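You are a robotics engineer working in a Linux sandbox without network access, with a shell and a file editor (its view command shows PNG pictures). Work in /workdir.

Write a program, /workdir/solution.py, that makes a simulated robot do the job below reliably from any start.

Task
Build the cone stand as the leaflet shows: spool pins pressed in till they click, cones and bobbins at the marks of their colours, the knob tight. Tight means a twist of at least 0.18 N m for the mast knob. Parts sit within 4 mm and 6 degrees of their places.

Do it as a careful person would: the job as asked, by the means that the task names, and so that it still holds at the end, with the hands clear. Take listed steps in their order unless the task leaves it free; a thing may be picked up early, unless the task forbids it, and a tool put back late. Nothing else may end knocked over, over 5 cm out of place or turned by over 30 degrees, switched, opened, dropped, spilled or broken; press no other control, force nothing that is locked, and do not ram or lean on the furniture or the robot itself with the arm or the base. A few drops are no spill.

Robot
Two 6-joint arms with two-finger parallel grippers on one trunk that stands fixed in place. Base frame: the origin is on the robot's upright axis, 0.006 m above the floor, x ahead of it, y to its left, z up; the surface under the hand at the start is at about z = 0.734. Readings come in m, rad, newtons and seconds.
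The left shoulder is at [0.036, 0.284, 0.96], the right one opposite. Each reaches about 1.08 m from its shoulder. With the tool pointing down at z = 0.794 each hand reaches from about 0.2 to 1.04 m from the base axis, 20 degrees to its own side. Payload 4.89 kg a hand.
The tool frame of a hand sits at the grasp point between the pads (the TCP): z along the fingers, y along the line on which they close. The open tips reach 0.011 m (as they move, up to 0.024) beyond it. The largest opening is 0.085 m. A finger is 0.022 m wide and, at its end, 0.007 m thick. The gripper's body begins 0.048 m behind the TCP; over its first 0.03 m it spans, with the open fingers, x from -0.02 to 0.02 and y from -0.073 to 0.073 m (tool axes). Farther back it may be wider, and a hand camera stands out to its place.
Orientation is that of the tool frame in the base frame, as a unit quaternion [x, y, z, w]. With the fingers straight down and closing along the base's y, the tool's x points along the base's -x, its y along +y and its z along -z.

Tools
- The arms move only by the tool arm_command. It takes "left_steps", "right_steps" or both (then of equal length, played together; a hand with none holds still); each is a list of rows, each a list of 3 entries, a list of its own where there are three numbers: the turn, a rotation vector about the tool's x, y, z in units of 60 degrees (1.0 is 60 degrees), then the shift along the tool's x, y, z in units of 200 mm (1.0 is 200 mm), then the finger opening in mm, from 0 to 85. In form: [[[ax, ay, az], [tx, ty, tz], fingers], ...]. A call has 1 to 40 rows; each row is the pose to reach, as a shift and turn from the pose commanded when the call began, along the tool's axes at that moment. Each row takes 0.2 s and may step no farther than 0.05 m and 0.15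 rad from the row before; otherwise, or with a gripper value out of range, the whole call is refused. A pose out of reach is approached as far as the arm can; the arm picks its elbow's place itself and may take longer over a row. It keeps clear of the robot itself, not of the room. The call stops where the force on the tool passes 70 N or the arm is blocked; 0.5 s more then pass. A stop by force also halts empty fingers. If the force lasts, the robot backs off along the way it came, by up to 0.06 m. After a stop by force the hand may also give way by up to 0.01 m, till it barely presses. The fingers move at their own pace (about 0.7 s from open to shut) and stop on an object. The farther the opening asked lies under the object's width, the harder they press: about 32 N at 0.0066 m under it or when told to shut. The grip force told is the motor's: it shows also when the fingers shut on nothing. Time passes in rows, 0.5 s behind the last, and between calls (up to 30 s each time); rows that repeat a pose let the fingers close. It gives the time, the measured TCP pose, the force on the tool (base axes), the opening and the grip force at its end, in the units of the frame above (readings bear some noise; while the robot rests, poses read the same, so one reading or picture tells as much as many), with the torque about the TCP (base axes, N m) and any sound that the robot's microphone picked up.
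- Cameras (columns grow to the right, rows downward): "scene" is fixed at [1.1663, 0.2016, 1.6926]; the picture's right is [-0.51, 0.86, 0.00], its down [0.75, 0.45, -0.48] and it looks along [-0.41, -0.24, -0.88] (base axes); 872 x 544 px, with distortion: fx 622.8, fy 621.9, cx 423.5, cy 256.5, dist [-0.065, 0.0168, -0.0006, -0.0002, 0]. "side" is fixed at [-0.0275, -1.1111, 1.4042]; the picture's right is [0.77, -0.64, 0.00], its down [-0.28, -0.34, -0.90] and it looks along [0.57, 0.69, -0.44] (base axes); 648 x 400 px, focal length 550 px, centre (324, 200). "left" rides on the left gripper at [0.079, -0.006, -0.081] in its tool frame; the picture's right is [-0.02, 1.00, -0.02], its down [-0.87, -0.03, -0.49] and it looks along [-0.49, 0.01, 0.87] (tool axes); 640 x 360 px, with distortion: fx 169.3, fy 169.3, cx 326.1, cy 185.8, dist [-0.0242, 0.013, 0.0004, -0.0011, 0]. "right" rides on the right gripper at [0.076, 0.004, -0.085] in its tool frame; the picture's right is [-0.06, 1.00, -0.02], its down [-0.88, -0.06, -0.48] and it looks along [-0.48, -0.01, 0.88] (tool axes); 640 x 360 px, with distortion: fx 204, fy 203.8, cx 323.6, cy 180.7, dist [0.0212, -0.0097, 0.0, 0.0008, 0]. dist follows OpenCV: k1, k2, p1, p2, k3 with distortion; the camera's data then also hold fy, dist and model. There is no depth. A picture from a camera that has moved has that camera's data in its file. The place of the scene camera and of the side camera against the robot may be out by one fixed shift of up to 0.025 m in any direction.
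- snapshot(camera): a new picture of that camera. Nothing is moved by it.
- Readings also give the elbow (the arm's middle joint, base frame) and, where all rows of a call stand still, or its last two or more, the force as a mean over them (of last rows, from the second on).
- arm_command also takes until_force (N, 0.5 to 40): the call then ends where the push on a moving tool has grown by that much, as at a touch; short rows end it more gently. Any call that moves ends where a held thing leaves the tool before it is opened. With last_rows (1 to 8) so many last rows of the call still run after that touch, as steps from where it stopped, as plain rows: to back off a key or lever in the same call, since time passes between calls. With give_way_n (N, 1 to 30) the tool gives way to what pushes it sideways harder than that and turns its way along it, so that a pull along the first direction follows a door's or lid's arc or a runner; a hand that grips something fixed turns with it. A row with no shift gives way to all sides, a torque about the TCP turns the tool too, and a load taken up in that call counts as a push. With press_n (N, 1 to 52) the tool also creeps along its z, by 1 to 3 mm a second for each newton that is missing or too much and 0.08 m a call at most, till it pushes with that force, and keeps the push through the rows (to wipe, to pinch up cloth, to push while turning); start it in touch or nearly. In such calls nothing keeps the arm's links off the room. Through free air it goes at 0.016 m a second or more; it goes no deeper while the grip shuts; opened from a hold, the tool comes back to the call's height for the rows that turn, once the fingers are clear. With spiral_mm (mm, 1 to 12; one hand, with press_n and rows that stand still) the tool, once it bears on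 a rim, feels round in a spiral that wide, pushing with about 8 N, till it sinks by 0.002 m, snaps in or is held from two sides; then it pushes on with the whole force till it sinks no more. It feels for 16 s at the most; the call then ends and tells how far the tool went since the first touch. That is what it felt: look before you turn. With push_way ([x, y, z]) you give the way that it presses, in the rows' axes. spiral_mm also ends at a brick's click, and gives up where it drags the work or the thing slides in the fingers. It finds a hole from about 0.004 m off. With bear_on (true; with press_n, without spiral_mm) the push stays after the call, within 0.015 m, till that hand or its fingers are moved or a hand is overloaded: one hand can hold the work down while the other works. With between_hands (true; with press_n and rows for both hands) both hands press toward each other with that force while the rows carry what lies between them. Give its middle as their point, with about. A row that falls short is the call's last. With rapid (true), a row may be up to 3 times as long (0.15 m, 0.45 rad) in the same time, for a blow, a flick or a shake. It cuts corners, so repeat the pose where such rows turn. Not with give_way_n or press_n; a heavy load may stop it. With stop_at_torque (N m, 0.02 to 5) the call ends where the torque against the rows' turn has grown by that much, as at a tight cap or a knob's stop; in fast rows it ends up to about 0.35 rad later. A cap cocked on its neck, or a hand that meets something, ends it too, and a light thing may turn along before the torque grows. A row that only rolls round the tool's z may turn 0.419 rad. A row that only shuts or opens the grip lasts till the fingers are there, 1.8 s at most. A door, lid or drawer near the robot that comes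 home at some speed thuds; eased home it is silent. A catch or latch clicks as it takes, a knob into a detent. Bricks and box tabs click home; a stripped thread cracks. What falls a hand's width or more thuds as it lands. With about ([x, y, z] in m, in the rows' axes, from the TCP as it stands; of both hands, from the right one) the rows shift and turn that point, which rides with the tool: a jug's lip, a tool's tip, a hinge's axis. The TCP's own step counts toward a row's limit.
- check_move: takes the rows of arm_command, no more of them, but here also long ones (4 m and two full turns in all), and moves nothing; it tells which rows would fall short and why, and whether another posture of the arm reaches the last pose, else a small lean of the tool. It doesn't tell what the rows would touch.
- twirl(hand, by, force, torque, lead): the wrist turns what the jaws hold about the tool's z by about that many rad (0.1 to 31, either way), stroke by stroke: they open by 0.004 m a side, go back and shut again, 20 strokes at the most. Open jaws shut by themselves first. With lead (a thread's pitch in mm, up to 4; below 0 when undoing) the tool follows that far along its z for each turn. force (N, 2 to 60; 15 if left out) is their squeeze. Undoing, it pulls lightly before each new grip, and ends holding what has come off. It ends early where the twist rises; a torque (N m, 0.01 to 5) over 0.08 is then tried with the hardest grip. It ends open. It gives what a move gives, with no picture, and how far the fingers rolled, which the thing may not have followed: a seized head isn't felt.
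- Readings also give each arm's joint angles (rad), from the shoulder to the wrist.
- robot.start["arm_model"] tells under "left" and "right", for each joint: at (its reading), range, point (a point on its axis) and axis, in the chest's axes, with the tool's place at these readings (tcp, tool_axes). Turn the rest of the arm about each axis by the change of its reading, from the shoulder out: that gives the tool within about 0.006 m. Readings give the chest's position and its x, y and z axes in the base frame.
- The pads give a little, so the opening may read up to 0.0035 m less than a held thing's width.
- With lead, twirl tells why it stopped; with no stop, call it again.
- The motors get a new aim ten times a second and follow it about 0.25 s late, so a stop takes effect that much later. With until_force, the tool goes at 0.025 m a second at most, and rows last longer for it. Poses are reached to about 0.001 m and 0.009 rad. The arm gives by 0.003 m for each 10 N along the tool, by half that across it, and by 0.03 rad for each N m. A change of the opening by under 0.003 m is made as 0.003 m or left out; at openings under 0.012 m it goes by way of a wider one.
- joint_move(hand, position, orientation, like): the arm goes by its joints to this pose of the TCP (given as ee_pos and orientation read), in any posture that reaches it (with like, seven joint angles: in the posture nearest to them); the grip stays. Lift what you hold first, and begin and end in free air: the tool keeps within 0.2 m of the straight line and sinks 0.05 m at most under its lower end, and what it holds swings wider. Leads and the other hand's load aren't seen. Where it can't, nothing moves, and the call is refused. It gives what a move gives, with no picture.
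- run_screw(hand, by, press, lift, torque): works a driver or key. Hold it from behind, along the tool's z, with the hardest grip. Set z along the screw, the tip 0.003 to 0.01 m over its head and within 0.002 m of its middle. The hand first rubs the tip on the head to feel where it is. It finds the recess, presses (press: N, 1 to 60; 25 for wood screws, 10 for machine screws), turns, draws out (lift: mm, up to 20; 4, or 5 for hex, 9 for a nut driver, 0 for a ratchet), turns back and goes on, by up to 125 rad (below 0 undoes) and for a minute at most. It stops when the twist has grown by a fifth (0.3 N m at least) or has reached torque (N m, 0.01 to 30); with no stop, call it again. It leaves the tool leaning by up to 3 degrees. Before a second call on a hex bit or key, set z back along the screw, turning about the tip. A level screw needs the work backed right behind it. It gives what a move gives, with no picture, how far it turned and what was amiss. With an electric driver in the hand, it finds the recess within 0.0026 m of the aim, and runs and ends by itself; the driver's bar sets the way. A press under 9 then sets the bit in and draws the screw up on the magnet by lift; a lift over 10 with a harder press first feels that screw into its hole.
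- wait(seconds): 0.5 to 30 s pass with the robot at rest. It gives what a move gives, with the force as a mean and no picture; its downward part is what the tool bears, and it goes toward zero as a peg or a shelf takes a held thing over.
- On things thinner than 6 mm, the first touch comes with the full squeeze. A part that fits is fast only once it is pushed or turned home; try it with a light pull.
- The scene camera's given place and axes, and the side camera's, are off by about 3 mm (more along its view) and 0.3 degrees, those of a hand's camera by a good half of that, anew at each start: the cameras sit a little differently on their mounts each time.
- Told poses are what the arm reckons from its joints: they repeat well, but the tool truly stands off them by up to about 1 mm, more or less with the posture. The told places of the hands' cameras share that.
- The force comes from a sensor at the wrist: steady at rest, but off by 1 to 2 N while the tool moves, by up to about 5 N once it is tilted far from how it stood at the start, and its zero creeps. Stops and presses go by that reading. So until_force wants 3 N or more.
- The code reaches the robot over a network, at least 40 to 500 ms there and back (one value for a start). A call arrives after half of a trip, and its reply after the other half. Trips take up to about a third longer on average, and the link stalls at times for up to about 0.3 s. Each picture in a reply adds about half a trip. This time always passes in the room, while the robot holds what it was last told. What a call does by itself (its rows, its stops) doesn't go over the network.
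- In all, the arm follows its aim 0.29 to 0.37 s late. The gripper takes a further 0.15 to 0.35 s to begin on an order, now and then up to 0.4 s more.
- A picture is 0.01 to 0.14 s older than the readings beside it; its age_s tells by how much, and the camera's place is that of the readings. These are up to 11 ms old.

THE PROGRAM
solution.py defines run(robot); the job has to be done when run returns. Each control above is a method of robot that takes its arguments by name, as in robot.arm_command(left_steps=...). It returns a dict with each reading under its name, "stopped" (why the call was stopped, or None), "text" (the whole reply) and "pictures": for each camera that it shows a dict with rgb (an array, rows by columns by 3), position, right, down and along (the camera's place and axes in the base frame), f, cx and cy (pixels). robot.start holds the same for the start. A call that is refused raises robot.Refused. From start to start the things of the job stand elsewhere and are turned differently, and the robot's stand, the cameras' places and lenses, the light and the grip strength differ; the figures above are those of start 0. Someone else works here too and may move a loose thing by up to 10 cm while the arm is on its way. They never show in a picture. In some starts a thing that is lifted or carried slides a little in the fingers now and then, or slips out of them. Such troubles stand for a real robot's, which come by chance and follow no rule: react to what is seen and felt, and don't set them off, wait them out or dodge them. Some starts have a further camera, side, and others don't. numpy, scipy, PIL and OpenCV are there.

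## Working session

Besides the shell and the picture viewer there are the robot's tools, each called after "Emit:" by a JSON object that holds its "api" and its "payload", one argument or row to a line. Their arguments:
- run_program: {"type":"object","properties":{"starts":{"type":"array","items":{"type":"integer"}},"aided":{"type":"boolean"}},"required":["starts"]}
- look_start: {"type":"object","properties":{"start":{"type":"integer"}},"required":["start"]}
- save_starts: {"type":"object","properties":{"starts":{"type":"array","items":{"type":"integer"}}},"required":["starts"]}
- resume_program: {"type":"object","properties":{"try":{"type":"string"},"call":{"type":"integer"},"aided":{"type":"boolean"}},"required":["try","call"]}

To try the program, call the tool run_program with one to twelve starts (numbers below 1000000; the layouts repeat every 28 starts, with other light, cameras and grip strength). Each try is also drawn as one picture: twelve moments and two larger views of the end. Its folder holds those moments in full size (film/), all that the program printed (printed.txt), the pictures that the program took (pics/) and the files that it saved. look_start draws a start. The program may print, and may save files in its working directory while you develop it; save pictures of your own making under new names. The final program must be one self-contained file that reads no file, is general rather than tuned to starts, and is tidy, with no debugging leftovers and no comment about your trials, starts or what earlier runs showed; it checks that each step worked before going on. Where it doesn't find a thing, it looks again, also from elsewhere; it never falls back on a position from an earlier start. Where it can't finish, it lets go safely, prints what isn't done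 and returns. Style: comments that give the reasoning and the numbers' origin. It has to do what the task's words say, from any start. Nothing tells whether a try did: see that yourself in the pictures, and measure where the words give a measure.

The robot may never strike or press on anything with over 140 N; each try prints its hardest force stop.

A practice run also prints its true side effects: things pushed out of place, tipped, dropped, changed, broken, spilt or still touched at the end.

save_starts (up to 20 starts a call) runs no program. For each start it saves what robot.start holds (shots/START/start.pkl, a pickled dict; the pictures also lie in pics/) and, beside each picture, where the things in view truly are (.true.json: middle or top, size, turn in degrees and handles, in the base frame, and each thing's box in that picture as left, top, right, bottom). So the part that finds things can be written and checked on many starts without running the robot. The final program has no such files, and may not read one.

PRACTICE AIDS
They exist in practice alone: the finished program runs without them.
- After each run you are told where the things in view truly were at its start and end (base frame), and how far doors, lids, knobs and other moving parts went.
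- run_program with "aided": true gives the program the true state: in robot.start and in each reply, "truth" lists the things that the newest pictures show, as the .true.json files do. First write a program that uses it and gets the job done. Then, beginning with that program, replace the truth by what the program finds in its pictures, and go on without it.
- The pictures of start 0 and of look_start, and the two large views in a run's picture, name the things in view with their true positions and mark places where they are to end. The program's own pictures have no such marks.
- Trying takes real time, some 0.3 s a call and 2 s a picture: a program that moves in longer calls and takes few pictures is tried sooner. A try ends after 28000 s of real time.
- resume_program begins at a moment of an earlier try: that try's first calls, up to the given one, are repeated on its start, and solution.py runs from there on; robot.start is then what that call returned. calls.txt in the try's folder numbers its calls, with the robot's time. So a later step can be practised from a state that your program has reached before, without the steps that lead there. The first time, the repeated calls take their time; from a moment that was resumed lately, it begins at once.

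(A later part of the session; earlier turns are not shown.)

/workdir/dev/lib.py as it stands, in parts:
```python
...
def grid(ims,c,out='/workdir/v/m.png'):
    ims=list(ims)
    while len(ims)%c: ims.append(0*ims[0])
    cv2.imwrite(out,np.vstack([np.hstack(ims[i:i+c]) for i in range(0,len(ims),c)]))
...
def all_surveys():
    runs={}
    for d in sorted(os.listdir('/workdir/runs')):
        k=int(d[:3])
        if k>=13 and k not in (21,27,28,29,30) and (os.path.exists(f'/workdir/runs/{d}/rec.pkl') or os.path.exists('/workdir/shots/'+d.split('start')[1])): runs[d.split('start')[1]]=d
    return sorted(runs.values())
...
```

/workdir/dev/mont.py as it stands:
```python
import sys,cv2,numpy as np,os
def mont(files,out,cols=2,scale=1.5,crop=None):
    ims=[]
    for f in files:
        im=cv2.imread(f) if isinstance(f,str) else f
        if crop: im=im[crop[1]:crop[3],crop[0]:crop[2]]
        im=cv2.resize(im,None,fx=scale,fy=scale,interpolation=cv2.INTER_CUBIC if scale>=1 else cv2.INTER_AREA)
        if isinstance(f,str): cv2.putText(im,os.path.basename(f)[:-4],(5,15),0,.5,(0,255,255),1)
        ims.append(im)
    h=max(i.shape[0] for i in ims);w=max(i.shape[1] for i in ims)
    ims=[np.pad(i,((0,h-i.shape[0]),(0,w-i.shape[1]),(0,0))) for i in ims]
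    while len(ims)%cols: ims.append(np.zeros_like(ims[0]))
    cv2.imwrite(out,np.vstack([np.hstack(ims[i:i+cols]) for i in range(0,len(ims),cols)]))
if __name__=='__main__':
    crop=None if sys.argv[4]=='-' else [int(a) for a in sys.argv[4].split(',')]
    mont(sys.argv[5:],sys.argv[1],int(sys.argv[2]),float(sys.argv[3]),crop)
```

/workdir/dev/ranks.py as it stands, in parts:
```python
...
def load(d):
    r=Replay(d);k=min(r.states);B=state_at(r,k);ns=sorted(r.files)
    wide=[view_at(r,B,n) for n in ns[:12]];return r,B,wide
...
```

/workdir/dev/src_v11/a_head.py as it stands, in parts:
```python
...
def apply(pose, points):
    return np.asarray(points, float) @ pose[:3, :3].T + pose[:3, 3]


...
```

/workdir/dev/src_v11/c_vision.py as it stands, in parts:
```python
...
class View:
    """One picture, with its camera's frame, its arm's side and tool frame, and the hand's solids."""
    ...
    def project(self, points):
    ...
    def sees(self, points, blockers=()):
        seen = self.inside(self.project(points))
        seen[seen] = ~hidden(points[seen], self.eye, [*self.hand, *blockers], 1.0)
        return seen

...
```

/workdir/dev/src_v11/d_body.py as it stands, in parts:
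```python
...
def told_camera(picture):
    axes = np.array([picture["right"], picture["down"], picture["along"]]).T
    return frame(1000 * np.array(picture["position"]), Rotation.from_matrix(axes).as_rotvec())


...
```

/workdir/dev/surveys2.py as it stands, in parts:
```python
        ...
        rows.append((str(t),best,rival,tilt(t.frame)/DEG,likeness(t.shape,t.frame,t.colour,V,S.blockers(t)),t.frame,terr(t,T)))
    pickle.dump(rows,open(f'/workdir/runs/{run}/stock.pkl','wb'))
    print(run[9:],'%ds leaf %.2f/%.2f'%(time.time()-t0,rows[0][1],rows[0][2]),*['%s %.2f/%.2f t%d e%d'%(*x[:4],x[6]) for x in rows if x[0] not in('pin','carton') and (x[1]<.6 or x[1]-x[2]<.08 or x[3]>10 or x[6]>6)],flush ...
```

Emit:
{"api": "run_program", "payload": {
  "starts": [236,238,239,240,241,242,243,244,245,246]
}}

```text
start 236: the program ran to its end; ended at 1130 s after 404 calls; force stops 0; side effects: none; picture: runs/035_start236/film.png
truly, at the start (base frame, m): cone stand foot middle [0.824, -0.247, 0.769], turned -103.0 degrees; cone holder middle [0.63, -0.333, 0.765], turned 170.0 degrees; thread cone middle [0.82, 0.089, 0.796], turned -113.0 degrees; cone holder middle [0.931, -0.668, 0.765], turned 153.0 degrees; thread cone middle [0.688, -0.124, 0.796], turned -2.0 degrees; cone holder middle [0.952, -0.449, 0.765], turned 101.0 degrees; thread cone middle [0.97, -0.036, 0.796], turned -1.0 degrees; cone holder middle [0.676, -0.665, 0.765], turned -86.0 degrees; thread cone middle [0.68, 0.041, 0.796], turned -124.0 degrees; wound bobbin middle [0.628, -0.081, 0.754], turned -67.0 degrees; wound bobbin middle [0.67, -0.302, 0.754], turned 59.0 degrees; guide mast middle [0.721, -0.553, 0.843], turned 48.0 degrees; thread guide bar middle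 [0.776, 0.215, 0.766], turned 4.0 degrees; spool pin middle [0.844, -0.448, 0.789], turned -31.0 degrees; spool pin middle [0.818, -0.475, 0.789], turned 1.0 degrees; spool pin middle [0.792, -0.502, 0.789], turned 120.0 degrees
truly, at the end (base frame, m): cone stand foot middle [0.824, -0.247, 0.769], turned -103.0 degrees; cone holder middle [0.815, -0.282, 0.794], turned -158.0 degrees; thread cone middle [0.846, -0.139, 0.828], turned -81.0 degrees; cone holder middle [0.847, -0.139, 0.794], turned -131.0 degrees; thread cone middle [0.831, -0.21, 0.828], turned 30.0 degrees; cone holder middle [0.831, -0.21, 0.794], turned 148.0 degrees; thread cone middle [0.815, -0.282, 0.828], turned -163.0 degrees; cone holder middle [0.797, -0.354, 0.794], turned -24.0 degrees; thread cone middle [0.797, -0.354, 0.828], turned -151.0 degrees; wound bobbin middle [0.791, -0.164, 0.768], turned 175.0 degrees; wound bobbin middle [0.758, -0.307, 0.768], turned 33.0 degrees; guide mast middle [0.874, -0.258, 0.851], turned 77.0 degrees; thread guide bar middle [0.874, -0.258, 0.924], turned 75.0 degrees; spool pin middle [0.798, -0.354, 0.797], turned -76.0 degrees; spool pin middle [0.847, -0.139, 0.797], turned -28.0 degrees; spool pin middle [0.83, -0.211, 0.797], turned -103.0 degrees
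The cone stand is built.

start 238: the program ran to its end; ended at 1187 s after 470 calls; force stops 0; side effects: none; picture: runs/035_start238/film.png
truly, at the start (base frame, m): cone stand foot middle [0.869, -0.184, 0.758], turned -104.0 degrees; cone holder middle [0.612, -0.559, 0.753], turned -178.0 degrees; thread cone middle [0.755, -0.077, 0.787], turned -122.0 degrees; cone holder middle [0.739, -0.614, 0.753], turned -146.0 degrees; thread cone middle [0.998, 0.061, 0.787], turned 175.0 degrees; cone holder middle [0.705, -0.482, 0.753], turned 169.0 degrees; thread cone middle [0.861, 0.13, 0.787], turned 108.0 degrees; cone holder middle [0.591, -0.281, 0.753], turned -135.0 degrees; thread cone middle [0.758, 0.146, 0.787], turned -70.0 degrees; wound bobbin middle [0.641, -0.168, 0.741], turned 108.0 degrees; wound bobbin middle [0.645, -0.259, 0.741], turned 117.0 degrees; guide mast middle [0.857, -0.569, 0.84], turned 69.0 degrees; thread guide bar middle [0.753, 0.351, 0.744], turned -55.0 degrees; spool pin middle [0.922, -0.404, 0.78], turned -169.0 degrees; spool pin middle [0.907, -0.444, 0.78], turned -173.0 degrees; spool pin middle [0.891, -0.483, 0.78], turned 125.0 degrees
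truly, at the end (base frame, m): cone stand foot middle [0.869, -0.184, 0.758], turned -104.0 degrees; cone holder middle [0.856, -0.223, 0.785], turned -117.0 degrees; thread cone middle [0.897, -0.064, 0.823], turned 103.0 degrees; cone holder middle [0.836, -0.303, 0.785], turned -85.0 degrees; thread cone middle [0.877, -0.143, 0.823], turned -169.0 degrees; cone holder middle [0.877, -0.143, 0.785], turned -161.0 degrees; thread cone middle [0.855, -0.223, 0.823], turned 126.0 degrees; cone holder middle [0.897, -0.064, 0.785], turned -105.0 degrees; thread cone middle [0.836, -0.303, 0.823], turned -69.0 degrees; wound bobbin middle [0.834, -0.09, 0.756], turned 110.0 degrees; wound bobbin middle [0.793, -0.25, 0.756], turned 104.0 degrees; guide mast middle [0.924, -0.198, 0.85], turned 74.0 degrees; thread guide bar middle [0.924, -0.198, 0.93], turned 76.0 degrees; spool pin middle [0.898, -0.063, 0.789], turned -58.0 degrees; spool pin middle [0.877, -0.143, 0.789], turned 133.0 degrees; spool pin middle [0.856, -0.223, 0.789], turned -137.0 degrees
Setback: the green cone is not where it was
The cone stand is built.

start 239: the program ran to its end; ended at 1533 s after 551 calls; force stops 0; side effects: none; picture: runs/035_start239/film.png
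truly, at the start (base frame, m): cone stand foot middle [0.843, -0.184, 0.764], turned -88.0 degrees; cone holder middle [0.645, -0.44, 0.759], turned 131.0 degrees; thread cone middle [0.747, 0.142, 0.793], turned 42.0 degrees; cone holder middle [0.817, -0.447, 0.759], turned -64.0 degrees; thread cone middle [0.707, -0.041, 0.793], turned -95.0 degrees; cone holder middle [0.611, -0.224, 0.759], turned -131.0 degrees; thread cone middle [0.629, 0.132, 0.793], turned 65.0 degrees; cone holder middle [0.669, -0.563, 0.759], turned 105.0 degrees; thread cone middle [0.831, 0.077, 0.793], turned -59.0 degrees; wound bobbin middle [0.681, -0.318, 0.747], turned -141.0 degrees; wound bobbin middle [0.614, -0.071, 0.747], turned 107.0 degrees; guide mast middle [0.936, -0.575, 0.845], turned 94.0 degrees; thread guide bar middle [0.862, 0.381, 0.747], turned -2.0 degrees; spool pin middle [0.925, -0.401, 0.786], turned -95.0 degrees; spool pin middle [0.928, -0.443, 0.786], turned -17.0 degrees; spool pin middle [0.93, -0.484, 0.786], turned -60.0 degrees
truly, at the end (base frame, m): cone stand foot middle [0.843, -0.184, 0.764], turned -88.0 degrees; cone holder middle [0.842, -0.225, 0.791], turned -168.0 degrees; thread cone middle [0.835, -0.063, 0.829], turned 75.0 degrees; cone holder middle [0.845, -0.305, 0.791], turned -76.0 degrees; thread cone middle [0.838, -0.143, 0.829], turned -92.0 degrees; cone holder middle [0.836, -0.062, 0.791], turned -102.0 degrees; thread cone middle [0.841, -0.225, 0.829], turned 97.0 degrees; cone holder middle [0.839, -0.144, 0.791], turned 167.0 degrees; thread cone middle [0.845, -0.305, 0.829], turned 4.0 degrees; wound bobbin middle [0.783, -0.105, 0.762], turned -124.0 degrees; wound bobbin middle [0.79, -0.267, 0.762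], turned 95.0 degrees; guide mast middle [0.899, -0.182, 0.855], turned 91.0 degrees; thread guide bar middle [0.899, -0.182, 0.934], turned -91.0 degrees; spool pin middle [0.842, -0.224, 0.795], turned -81.0 degrees; spool pin middle [0.845, -0.306, 0.795], turned 70.0 degrees; spool pin middle [0.839, -0.143, 0.795], turned 43.0 degrees
Setback: the holder is not where it was
Setback: the blue cone slipped out of the fingers
The cone stand is built.

start 240: the program ran to its end; ended at 1271 s after 450 calls; force stops 0; side effects: none; picture: runs/035_start240/film.png
truly, at the start (base frame, m): cone stand foot middle [0.816, -0.085, 0.772], turned -96.0 degrees; cone holder middle [0.604, -0.53, 0.768], turned 126.0 degrees; thread cone middle [0.776, 0.271, 0.802], turned -94.0 degrees; cone holder middle [0.638, -0.169, 0.768], turned -28.0 degrees; thread cone middle [0.75, 0.131, 0.802], turned 127.0 degrees; cone holder middle [0.951, -0.243, 0.768], turned 171.0 degrees; thread cone middle [0.873, 0.243, 0.802], turned -112.0 degrees; cone holder middle [0.634, -0.325, 0.768], turned 29.0 degrees; thread cone middle [0.67, 0.188, 0.802], turned -172.0 degrees; wound bobbin middle [0.627, 0.136, 0.756], turned -173.0 degrees; wound bobbin middle [0.591, 0.019, 0.756], turned -114.0 degrees; guide mast middle [0.753, -0.473, 0.854], turned 53.0 degrees; thread guide bar middle [0.913, 0.432, 0.756], turned -173.0 degrees; spool pin middle [0.859, -0.333, 0.794], turned 64.0 degrees; spool pin middle [0.833, -0.367, 0.794], turned 106.0 degrees; spool pin middle [0.808, -0.4, 0.794], turned -90.0 degrees
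truly, at the end (base frame, m): cone stand foot middle [0.816, -0.085, 0.772], turned -96.0 degrees; cone holder middle [0.817, -0.045, 0.799], turned -164.0 degrees; thread cone middle [0.826, 0.037, 0.837], turned -159.0 degrees; cone holder middle [0.802, -0.206, 0.799], turned -3.0 degrees; thread cone middle [0.818, -0.045, 0.837], turned 122.0 degrees; cone holder middle [0.826, 0.036, 0.799], turned -134.0 degrees; thread cone middle [0.809, -0.126, 0.837], turned -72.0 degrees; cone holder middle [0.81, -0.126, 0.799], turned 69.0 degrees; thread cone middle [0.802, -0.206, 0.837], turned -147.0 degrees; wound bobbin middle [0.767, 0.002, 0.77], turned -73.0 degrees; wound bobbin middle [0.751, -0.16, 0.77], turned -135.0 degrees; guide mast middle [0.872, -0.091, 0.863], turned -97.0 degrees; thread guide bar middle [0.872, -0.091, 0.943], turned 84.0 degrees; spool pin middle [0.818, -0.044, 0.803], turned 35.0 degrees; spool pin middle [0.826, 0.037, 0.803], turned -43.0 degrees; spool pin middle [0.801, -0.207, 0.803], turned 47.0 degrees
The cone stand is built.

start 241: the program ran to its end; ended at 1097 s after 450 calls; force stops 0; side effects: none; picture: runs/035_start241/film.png
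truly, at the start (base frame, m): cone stand foot middle [0.825, -0.105, 0.762], turned -92.0 degrees; cone holder middle [0.666, -0.277, 0.757], turned 44.0 degrees; thread cone middle [0.76, 0.121, 0.789], turned 178.0 degrees; cone holder middle [0.625, -0.474, 0.757], turned 95.0 degrees; thread cone middle [0.674, 0.144, 0.789], turned -77.0 degrees; cone holder middle [0.71, -0.331, 0.757], turned 155.0 degrees; thread cone middle [0.956, 0.084, 0.789], turned -20.0 degrees; cone holder middle [0.761, -0.458, 0.757], turned 172.0 degrees; thread cone middle [0.84, 0.144, 0.789], turned 30.0 degrees; wound bobbin middle [0.617, -0.06, 0.746], turned -8.0 degrees; wound bobbin middle [0.734, 0.037, 0.746], turned 5.0 degrees; guide mast middle [0.937, -0.459, 0.838], turned 89.0 degrees; thread guide bar middle [0.935, 0.332, 0.746], turned -39.0 degrees; spool pin middle [0.939, -0.296, 0.782], turned 30.0 degrees; spool pin middle [0.939, -0.335, 0.782], turned -101.0 degrees; spool pin middle [0.938, -0.374, 0.782], turned 137.0 degrees
truly, at the end (base frame, m): cone stand foot middle [0.825, -0.105, 0.762], turned -92.0 degrees; cone holder middle [0.826, 0.009, 0.787], turned 87.0 degrees; thread cone middle [0.826, 0.009, 0.822], turned 176.0 degrees; cone holder middle [0.821, -0.143, 0.787], turned 152.0 degrees; thread cone middle [0.824, -0.068, 0.822], turned -48.0 degrees; cone holder middle [0.824, -0.067, 0.787], turned -146.0 degrees; thread cone middle [0.821, -0.143, 0.822], turned -37.0 degrees; cone holder middle [0.819, -0.219, 0.787], turned -129.0 degrees; thread cone middle [0.819, -0.218, 0.822], turned 119.0 degrees; wound bobbin middle [0.774, -0.027, 0.76], turned 5.0 degrees; wound bobbin middle [0.77, -0.179, 0.76], turned 49.0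 degrees; guide mast middle [0.877, -0.106, 0.846], turned 88.0 degrees; thread guide bar middle [0.877, -0.107, 0.921], turned -93.0 degrees; spool pin middle [0.822, -0.142, 0.791], turned 45.0 degrees; spool pin middle [0.82, -0.219, 0.791], turned -102.0 degrees; spool pin middle [0.826, 0.009, 0.791], turned -118.0 degrees
The cone stand is built.

start 242: the program ran to its end; ended at 1267 s after 447 calls; force stops 0; side effects: none; picture: runs/035_start242/film.png
truly, at the start (base frame, m): cone stand foot middle [0.835, -0.125, 0.763], turned -91.0 degrees; cone holder middle [0.848, -0.333, 0.759], turned 145.0 degrees; thread cone middle [0.743, 0.096, 0.792], turned -21.0 degrees; cone holder middle [0.745, -0.504, 0.759], turned 136.0 degrees; thread cone middle [0.875, 0.113, 0.792], turned -102.0 degrees; cone holder middle [0.659, -0.182, 0.759], turned -89.0 degrees; thread cone middle [0.643, 0.148, 0.792], turned -104.0 degrees; cone holder middle [1.025, -0.384, 0.759], turned -40.0 degrees; thread cone middle [0.844, 0.2, 0.792], turned -86.0 degrees; wound bobbin middle [0.634, -0.075, 0.747], turned -154.0 degrees; wound bobbin middle [0.679, -0.265, 0.747], turned 32.0 degrees; guide mast middle [0.918, -0.508, 0.844], turned 81.0 degrees; thread guide bar middle [0.709, 0.302, 0.76], turned 18.0 degrees; spool pin middle [0.946, -0.337, 0.785], turned 124.0 degrees; spool pin middle [0.94, -0.378, 0.785], turned -9.0 degrees; spool pin middle [0.933, -0.419, 0.785], turned 117.0 degrees
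truly, at the end (base frame, m): cone stand foot middle [0.835, -0.125, 0.763], turned -91.0 degrees; cone holder middle [0.834, -0.003, 0.79], turned 174.0 degrees; thread cone middle [0.834, -0.003, 0.828], turned -22.0 degrees; cone holder middle [0.831, -0.165, 0.79], turned -164.0 degrees; thread cone middle [0.834, -0.084, 0.828], turned -133.0 degrees; cone holder middle [0.831, -0.246, 0.79], turned -136.0 degrees; thread cone middle [0.831, -0.165, 0.828], turned -80.0 degrees; cone holder middle [0.833, -0.085, 0.79], turned 49.0 degrees; thread cone middle [0.83, -0.247, 0.828], turned 4.0 degrees; wound bobbin middle [0.779, -0.043, 0.761], turned 145.0 degrees; wound bobbin middle [0.777, -0.205, 0.761], turned 63.0 degrees; guide mast middle [0.89, -0.126, 0.854], turned 88.0 degrees; thread guide bar middle [0.89, -0.125, 0.933], turned 89.0 degrees; spool pin middle [0.831, -0.246, 0.794], turned 134.0 degrees; spool pin middle [0.834, -0.003, 0.794], turned 104.0 degrees; spool pin middle [0.832, -0.165, 0.794], turned -130.0 degrees
Setback: the pink bobbin is not where it was
The cone stand is built.

start 243: the program ran to its end; ended at 1291 s after 484 calls; force stops 0; side effects: none; picture: runs/035_start243/film.png
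truly, at the start (base frame, m): cone stand foot middle [0.903, -0.084, 0.756], turned -88.0 degrees; cone holder middle [0.752, -0.189, 0.752], turned 121.0 degrees; thread cone middle [0.761, 0.062, 0.784], turned -123.0 degrees; cone holder middle [0.65, -0.41, 0.752], turned 179.0 degrees; thread cone middle [0.873, 0.181, 0.784], turned 95.0 degrees; cone holder middle [1.004, -0.437, 0.752], turned -1.0 degrees; thread cone middle [0.693, 0.159, 0.784], turned -146.0 degrees; cone holder middle [0.83, -0.601, 0.752], turned -24.0 degrees; thread cone middle [0.988, 0.165, 0.784], turned -98.0 degrees; wound bobbin middle [0.77, -0.01, 0.741], turned 29.0 degrees; wound bobbin middle [0.734, -0.081, 0.741], turned -177.0 degrees; guide mast middle [0.8, -0.458, 0.833], turned 115.0 degrees; thread guide bar middle [0.625, 0.012, 0.741], turned -100.0 degrees; spool pin middle [0.79, -0.303, 0.777], turned -88.0 degrees; spool pin middle [0.797, -0.342, 0.777], turned 114.0 degrees; spool pin middle [0.804, -0.381, 0.777], turned 129.0 degrees
truly, at the end (base frame, m): cone stand foot middle [0.874, -0.113, 0.756], turned -97.0 degrees; cone holder middle [0.886, 0.001, 0.781], turned 120.0 degrees; thread cone middle [0.886, 0.001, 0.817], turned -130.0 degrees; cone holder middle [0.876, -0.076, 0.781], turned 67.0 degrees; thread cone middle [0.876, -0.076, 0.817], turned -92.0 degrees; cone holder middle [0.858, -0.227, 0.781], turned 56.0 degrees; thread cone middle [0.867, -0.151, 0.817], turned -122.0 degrees; cone holder middle [0.867, -0.151, 0.781], turned 37.0 degrees; thread cone middle [0.858, -0.227, 0.817], turned -29.0 degrees; wound bobbin middle [0.831, -0.031, 0.754], turned -38.0 degrees; wound bobbin middle [0.813, -0.183, 0.754], turned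 163.0 degrees; guide mast middle [0.926, -0.12, 0.842], turned -97.0 degrees; thread guide bar middle [0.926, -0.12, 0.917], turned 82.0 degrees; spool pin middle [0.886, 0.002, 0.785], turned 58.0 degrees; spool pin middle [0.876, -0.075, 0.785], turned -173.0 degrees; spool pin middle [0.867, -0.151, 0.785], turned -158.0 degrees
Setback: the yellow cone is not where it was
The cone stand is built.

start 244: the program ran to its end; ended at 1270 s after 462 calls; force stops 0; side effects: none; picture: runs/035_start244/film.png
truly, at the start (base frame, m): cone stand foot middle [0.806, -0.087, 0.768], turned -108.0 degrees; cone holder middle [0.876, -0.598, 0.764], turned -62.0 degrees; thread cone middle [0.827, 0.14, 0.797], turned -156.0 degrees; cone holder middle [0.581, -0.354, 0.764], turned -11.0 degrees; thread cone middle [0.682, 0.197, 0.797], turned 129.0 degrees; cone holder middle [1.014, -0.33, 0.764], turned -61.0 degrees; thread cone middle [0.917, 0.118, 0.797], turned -66.0 degrees; cone holder middle [0.743, -0.404, 0.764], turned -115.0 degrees; thread cone middle [0.777, 0.224, 0.797], turned 66.0 degrees; wound bobbin middle [0.63, -0.026, 0.752], turned 56.0 degrees; wound bobbin middle [0.656, -0.076, 0.752], turned -95.0 degrees; guide mast middle [0.813, -0.498, 0.848], turned 83.0 degrees; thread guide bar middle [0.815, 0.339, 0.757], turned 145.0 degrees; spool pin middle [0.834, -0.328, 0.789], turned 87.0 degrees; spool pin middle [0.829, -0.369, 0.789], turned -152.0 degrees; spool pin middle [0.824, -0.41, 0.789], turned 76.0 degrees
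truly, at the end (base frame, m): cone stand foot middle [0.806, -0.087, 0.768], turned -108.0 degrees; cone holder middle [0.791, -0.124, 0.794], turned -5.0 degrees; thread cone middle [0.839, 0.027, 0.832], turned -159.0 degrees; cone holder middle [0.766, -0.201, 0.794], turned 16.0 degrees; thread cone middle [0.815, -0.049, 0.832], turned 142.0 degrees; cone holder middle [0.815, -0.049, 0.794], turned -79.0 degrees; thread cone middle [0.791, -0.124, 0.832], turned -128.0 degrees; cone holder middle [0.84, 0.028, 0.794], turned -73.0 degrees; thread cone middle [0.766, -0.201, 0.832], turned -101.0 degrees; wound bobbin middle [0.777, 0.006, 0.766], turned 69.0 degrees; wound bobbin middle [0.729, -0.147, 0.766], turned -98.0 degrees; guide mast middle [0.858, -0.104, 0.857], turned 71.0 degrees; thread guide bar middle [0.858, -0.104, 0.936], turned 69.0 degrees; spool pin middle [0.767, -0.201, 0.799], turned 17.0 degrees; spool pin middle [0.84, 0.028, 0.799], turned -119.0 degrees; spool pin middle [0.816, -0.048, 0.799], turned -174.0 degrees
Setback: the holder is not where it was
The cone stand is built.

start 245: the program ran to its end; ended at 1128 s after 447 calls; force stops 0; side effects: none; picture: runs/035_start245/film.png
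truly, at the start (base frame, m): cone stand foot middle [0.871, -0.201, 0.753], turned -128.0 degrees; cone holder middle [0.66, -0.116, 0.748], turned 160.0 degrees; thread cone middle [0.993, -0.005, 0.78], turned 27.0 degrees; cone holder middle [0.767, -0.517, 0.748], turned 174.0 degrees; thread cone middle [0.81, 0.066, 0.78], turned -78.0 degrees; cone holder middle [0.722, -0.336, 0.748], turned -60.0 degrees; thread cone middle [0.711, 0.129, 0.78], turned -86.0 degrees; cone holder middle [0.639, -0.418, 0.748], turned -99.0 degrees; thread cone middle [0.909, 0.108, 0.78], turned -139.0 degrees; wound bobbin middle [0.658, -0.249, 0.737], turned 176.0 degrees; wound bobbin middle [0.648, -0.001, 0.737], turned 144.0 degrees; guide mast middle [0.845, -0.577, 0.829], turned 63.0 degrees; thread guide bar middle [0.957, 0.287, 0.743], turned 74.0 degrees; spool pin middle [0.92, -0.431, 0.773], turned -72.0 degrees; spool pin middle [0.902, -0.466, 0.773], turned -81.0 degrees; spool pin middle [0.884, -0.501, 0.773], turned -3.0 degrees
truly, at the end (base frame, m): cone stand foot middle [0.871, -0.201, 0.753], turned -128.0 degrees; cone holder middle [0.94, -0.109, 0.778], turned 152.0 degrees; thread cone middle [0.939, -0.11, 0.814], turned 79.0 degrees; cone holder middle [0.893, -0.169, 0.778], turned -157.0 degrees; thread cone middle [0.893, -0.168, 0.814], turned -84.0 degrees; cone holder middle [0.846, -0.229, 0.778], turned -53.0 degrees; thread cone middle [0.846, -0.229, 0.814], turned -94.0 degrees; cone holder middle [0.798, -0.29, 0.778], turned -76.0 degrees; thread cone middle [0.798, -0.289, 0.814], turned 34.0 degrees; wound bobbin middle [0.876, -0.108, 0.751], turned -175.0 degrees; wound bobbin middle [0.781, -0.227, 0.751], turned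 120.0 degrees; guide mast middle [0.912, -0.233, 0.838], turned 51.0 degrees; thread guide bar middle [0.912, -0.233, 0.913], turned 48.0 degrees; spool pin middle [0.94, -0.109, 0.782], turned 82.0 degrees; spool pin middle [0.798, -0.289, 0.782], turned -137.0 degrees; spool pin middle [0.846, -0.229, 0.782], turned 121.0 degrees
Setback: the holder is not where it was
The cone stand is built.

start 246: the program ran to its end; ended at 1258 s after 482 calls; force stops 0; side effects: none; picture: runs/035_start246/film.png
truly, at the start (base frame, m): cone stand foot middle [0.846, -0.135, 0.766], turned -93.0 degrees; cone holder middle [0.796, -0.548, 0.761], turned 21.0 degrees; thread cone middle [0.831, 0.105, 0.795], turned 118.0 degrees; cone holder middle [0.654, -0.614, 0.761], turned -158.0 degrees; thread cone middle [0.823, 0.182, 0.795], turned 59.0 degrees; cone holder middle [0.711, -0.401, 0.761], turned -116.0 degrees; thread cone middle [0.689, 0.138, 0.795], turned -84.0 degrees; cone holder middle [0.807, -0.642, 0.761], turned 122.0 degrees; thread cone middle [0.955, 0.142, 0.795], turned -80.0 degrees; wound bobbin middle [0.657, -0.208, 0.749], turned 148.0 degrees; wound bobbin middle [0.632, -0.12, 0.749], turned 128.0 degrees; guide mast middle [0.885, -0.544, 0.847], turned 66.0 degrees; thread guide bar middle [0.782, 0.333, 0.755], turned -39.0 degrees; spool pin middle [0.956, -0.385, 0.787], turned -78.0 degrees; spool pin middle [0.939, -0.423, 0.787], turned 147.0 degrees; spool pin middle [0.922, -0.461, 0.787], turned 21.0 degrees
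truly, at the end (base frame, m): cone stand foot middle [0.846, -0.135, 0.766], turned -93.0 degrees; cone holder middle [0.847, -0.095, 0.792], turned 79.0 degrees; thread cone middle [0.85, -0.013, 0.83], turned 161.0 degrees; cone holder middle [0.85, -0.013, 0.792], turned -87.0 degrees; thread cone middle [0.847, -0.095, 0.83], turned 162.0 degrees; cone holder middle [0.842, -0.176, 0.792], turned -61.0 degrees; thread cone middle [0.842, -0.176, 0.83], turned -7.0 degrees; cone holder middle [0.837, -0.257, 0.792], turned 119.0 degrees; thread cone middle [0.837, -0.256, 0.83], turned -128.0 degrees; wound bobbin middle [0.795, -0.051, 0.764], turned 161.0 degrees; wound bobbin middle [0.785, -0.213, 0.764], turned 124.0 degrees; guide mast middle [0.902, -0.138, 0.856], turned 85.0 degrees; thread guide bar middle [0.902, -0.138, 0.936], turned -96.0 degrees; spool pin middle [0.841, -0.176, 0.796], turned -57.0 degrees; spool pin middle [0.851, -0.013, 0.797], turned 92.0 degrees; spool pin middle [0.836, -0.257, 0.796], turned 132.0 degrees
Setback: the green cone slipped out of the fingers
The cone stand is built.
```

```bash
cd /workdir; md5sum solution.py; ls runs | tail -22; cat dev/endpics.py
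```

```text
dcb7bd66b41b03019846f0dc7fd1a41d  solution.py
028_start220
030_start220
031_start227
031_start229
031_start230
031_start231
031_start232
031_start233
031_start234
031_start235
031_start236
031_start237
035_start236
035_start238
035_start239
035_start240
035_start241
035_start242
035_start243
035_start244
035_start245
035_start246
exec(open('/workdir/dev/lib.py').read())
import json
run=sys.argv[1];ims=[]
for a in sys.argv[2:]:
    s,x,y,z=a.split(',');P=np.array([float(x),float(y),float(z)])
    fs=sorted(glob.glob(f'/workdir/runs/{run}_start{s}/pics/*.png'),key=lambda f:int(os.path.basename(f).split('_')[0]))[-12:];V=[]
    for f in fs:
        p=json.load(open(f[:-4]+'.json'));p=p.get('camera',p) if 'position' not in p else p;p['rgb']=cv2.imread(f)[:,:,::-1];V.append(View(p,told_camera(p)))
    v=min(V,key=lambda v:norm((v.eye-P+(120,0,0))[:2]*(1.5,1)));u=v.project(P+(20,0,50)).astype(int)
    im=cv2.warpAffine(v.rgb[:,:,::-1].copy(),np.array([[-1.7,0,230+1.7*u[0]],[0,-1.7,165+1.7*u[1]]]),(460,290),flags=cv2.INTER_CUBIC)
    im=(255*(im/255)**.7).astype(np.uint8);cv2.putText(im,s,(4,282),0,.6,(0,0,255),2);ims.append(im)
grid(ims,4)
```

```bash
cd /workdir; python dev/endpics.py 035 236,824,-247,769 238,869,-184,758 239,843,-184,764 240,816,-85,772 241,825,-105,762 242,835,-125,763 243,874,-113,756 244,806,-87,768 245,871,-201,753 246,846,-135,766
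```

```text
(no output)
```

View /workdir/v/m.png

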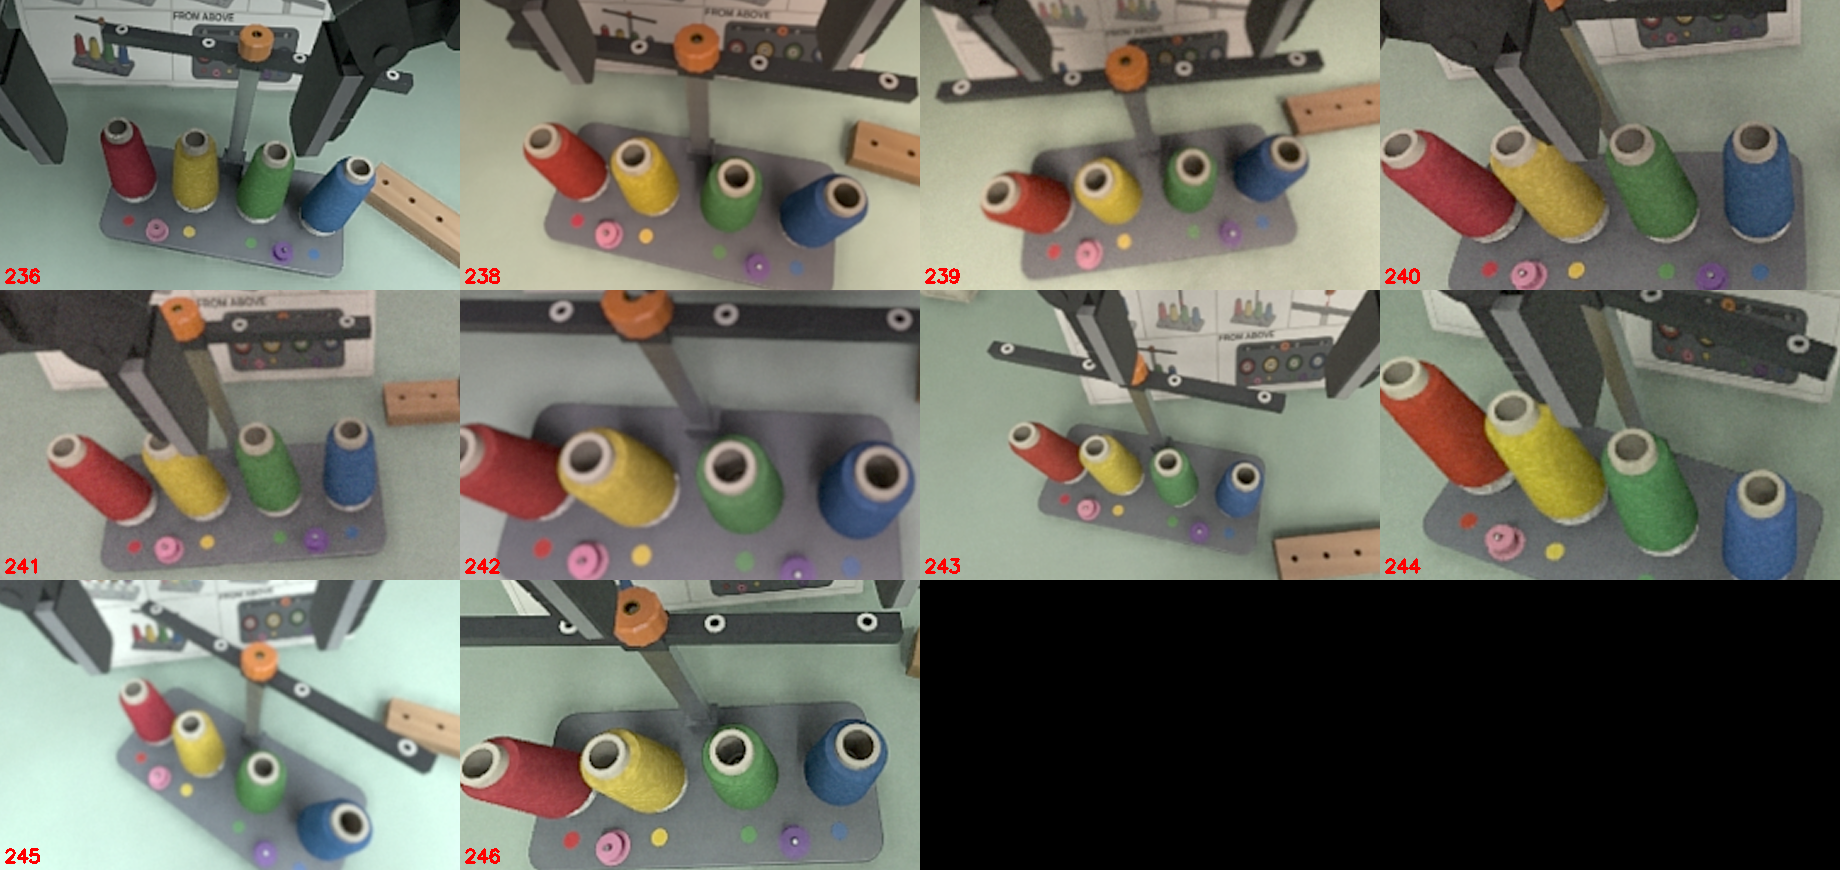

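```bash
cd /workdir; cat > dev/leaf2.py <<'E'
exec(open('/workdir/dev/lib.py').read())
ims=[]
for run in all_surveys()[::-1]:
    f=f'/workdir/runs/{run}/stock.pkl'
    if not os.path.exists(f): continue
    L=pickle.load(open(f,'rb'))[0][5]
    u,v=np.meshgrid(np.linspace(210,-210,300),np.linspace(275,90,132));P=apply(L,np.dstack([v*.5,u,v*.866+2]));best=[]
    for g in sorted(glob.glob(f'/workdir/runs/{run}/pics/*.png'),key=lambda f:int(os.path.basename(f).split('_')[0]))[:26]:
        p=json.load(open(g[:-4]+'.json'))
        if 'position' not in p: continue
        p['rgb']=cv2.imread(g)[:,:,::-1];w=View(p,told_camera(p));Q=P[::10,::20]
        if (w.eye-L[:3,3])@(L[:3,:3]@(-.866,0,.5))<0: continue
        px=w.project(Q);ok=w.sees(Q.reshape(-1,3)).mean();best.append((ok**8*np.sqrt(abs(cv2.contourArea(px[[0,0,-1,-1],[0,-1,-1,0]].astype(np.float32)))),w))
    w=max(best,key=lambda b:b[0])[1];im=cv2.remap(w.rgb[:,:,::-1].copy(),w.project(P).astype(np.float32),None,cv2.INTER_CUBIC)
    im=np.clip(im*(230/np.percentile(im,85,axis=(0,1))),0,255).astype(np.uint8);cv2.putText(im,run.split('start')[1],(258,128),0,.5,(0,0,255),2);ims.append(im)
    if len(ims)==36: break
grid(ims,6,'/workdir/v/a.png')
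E
python dev/leaf2.py; ls runs/035_start244/film
```

```text
00_0s.png
01_21s.png
02_89s.png
03_120s.png
04_219s.png
05_282s.png
06_401s.png
07_526s.png
08_731s.png
09_912s.png
10_1191s.png
11_1270s.png
```

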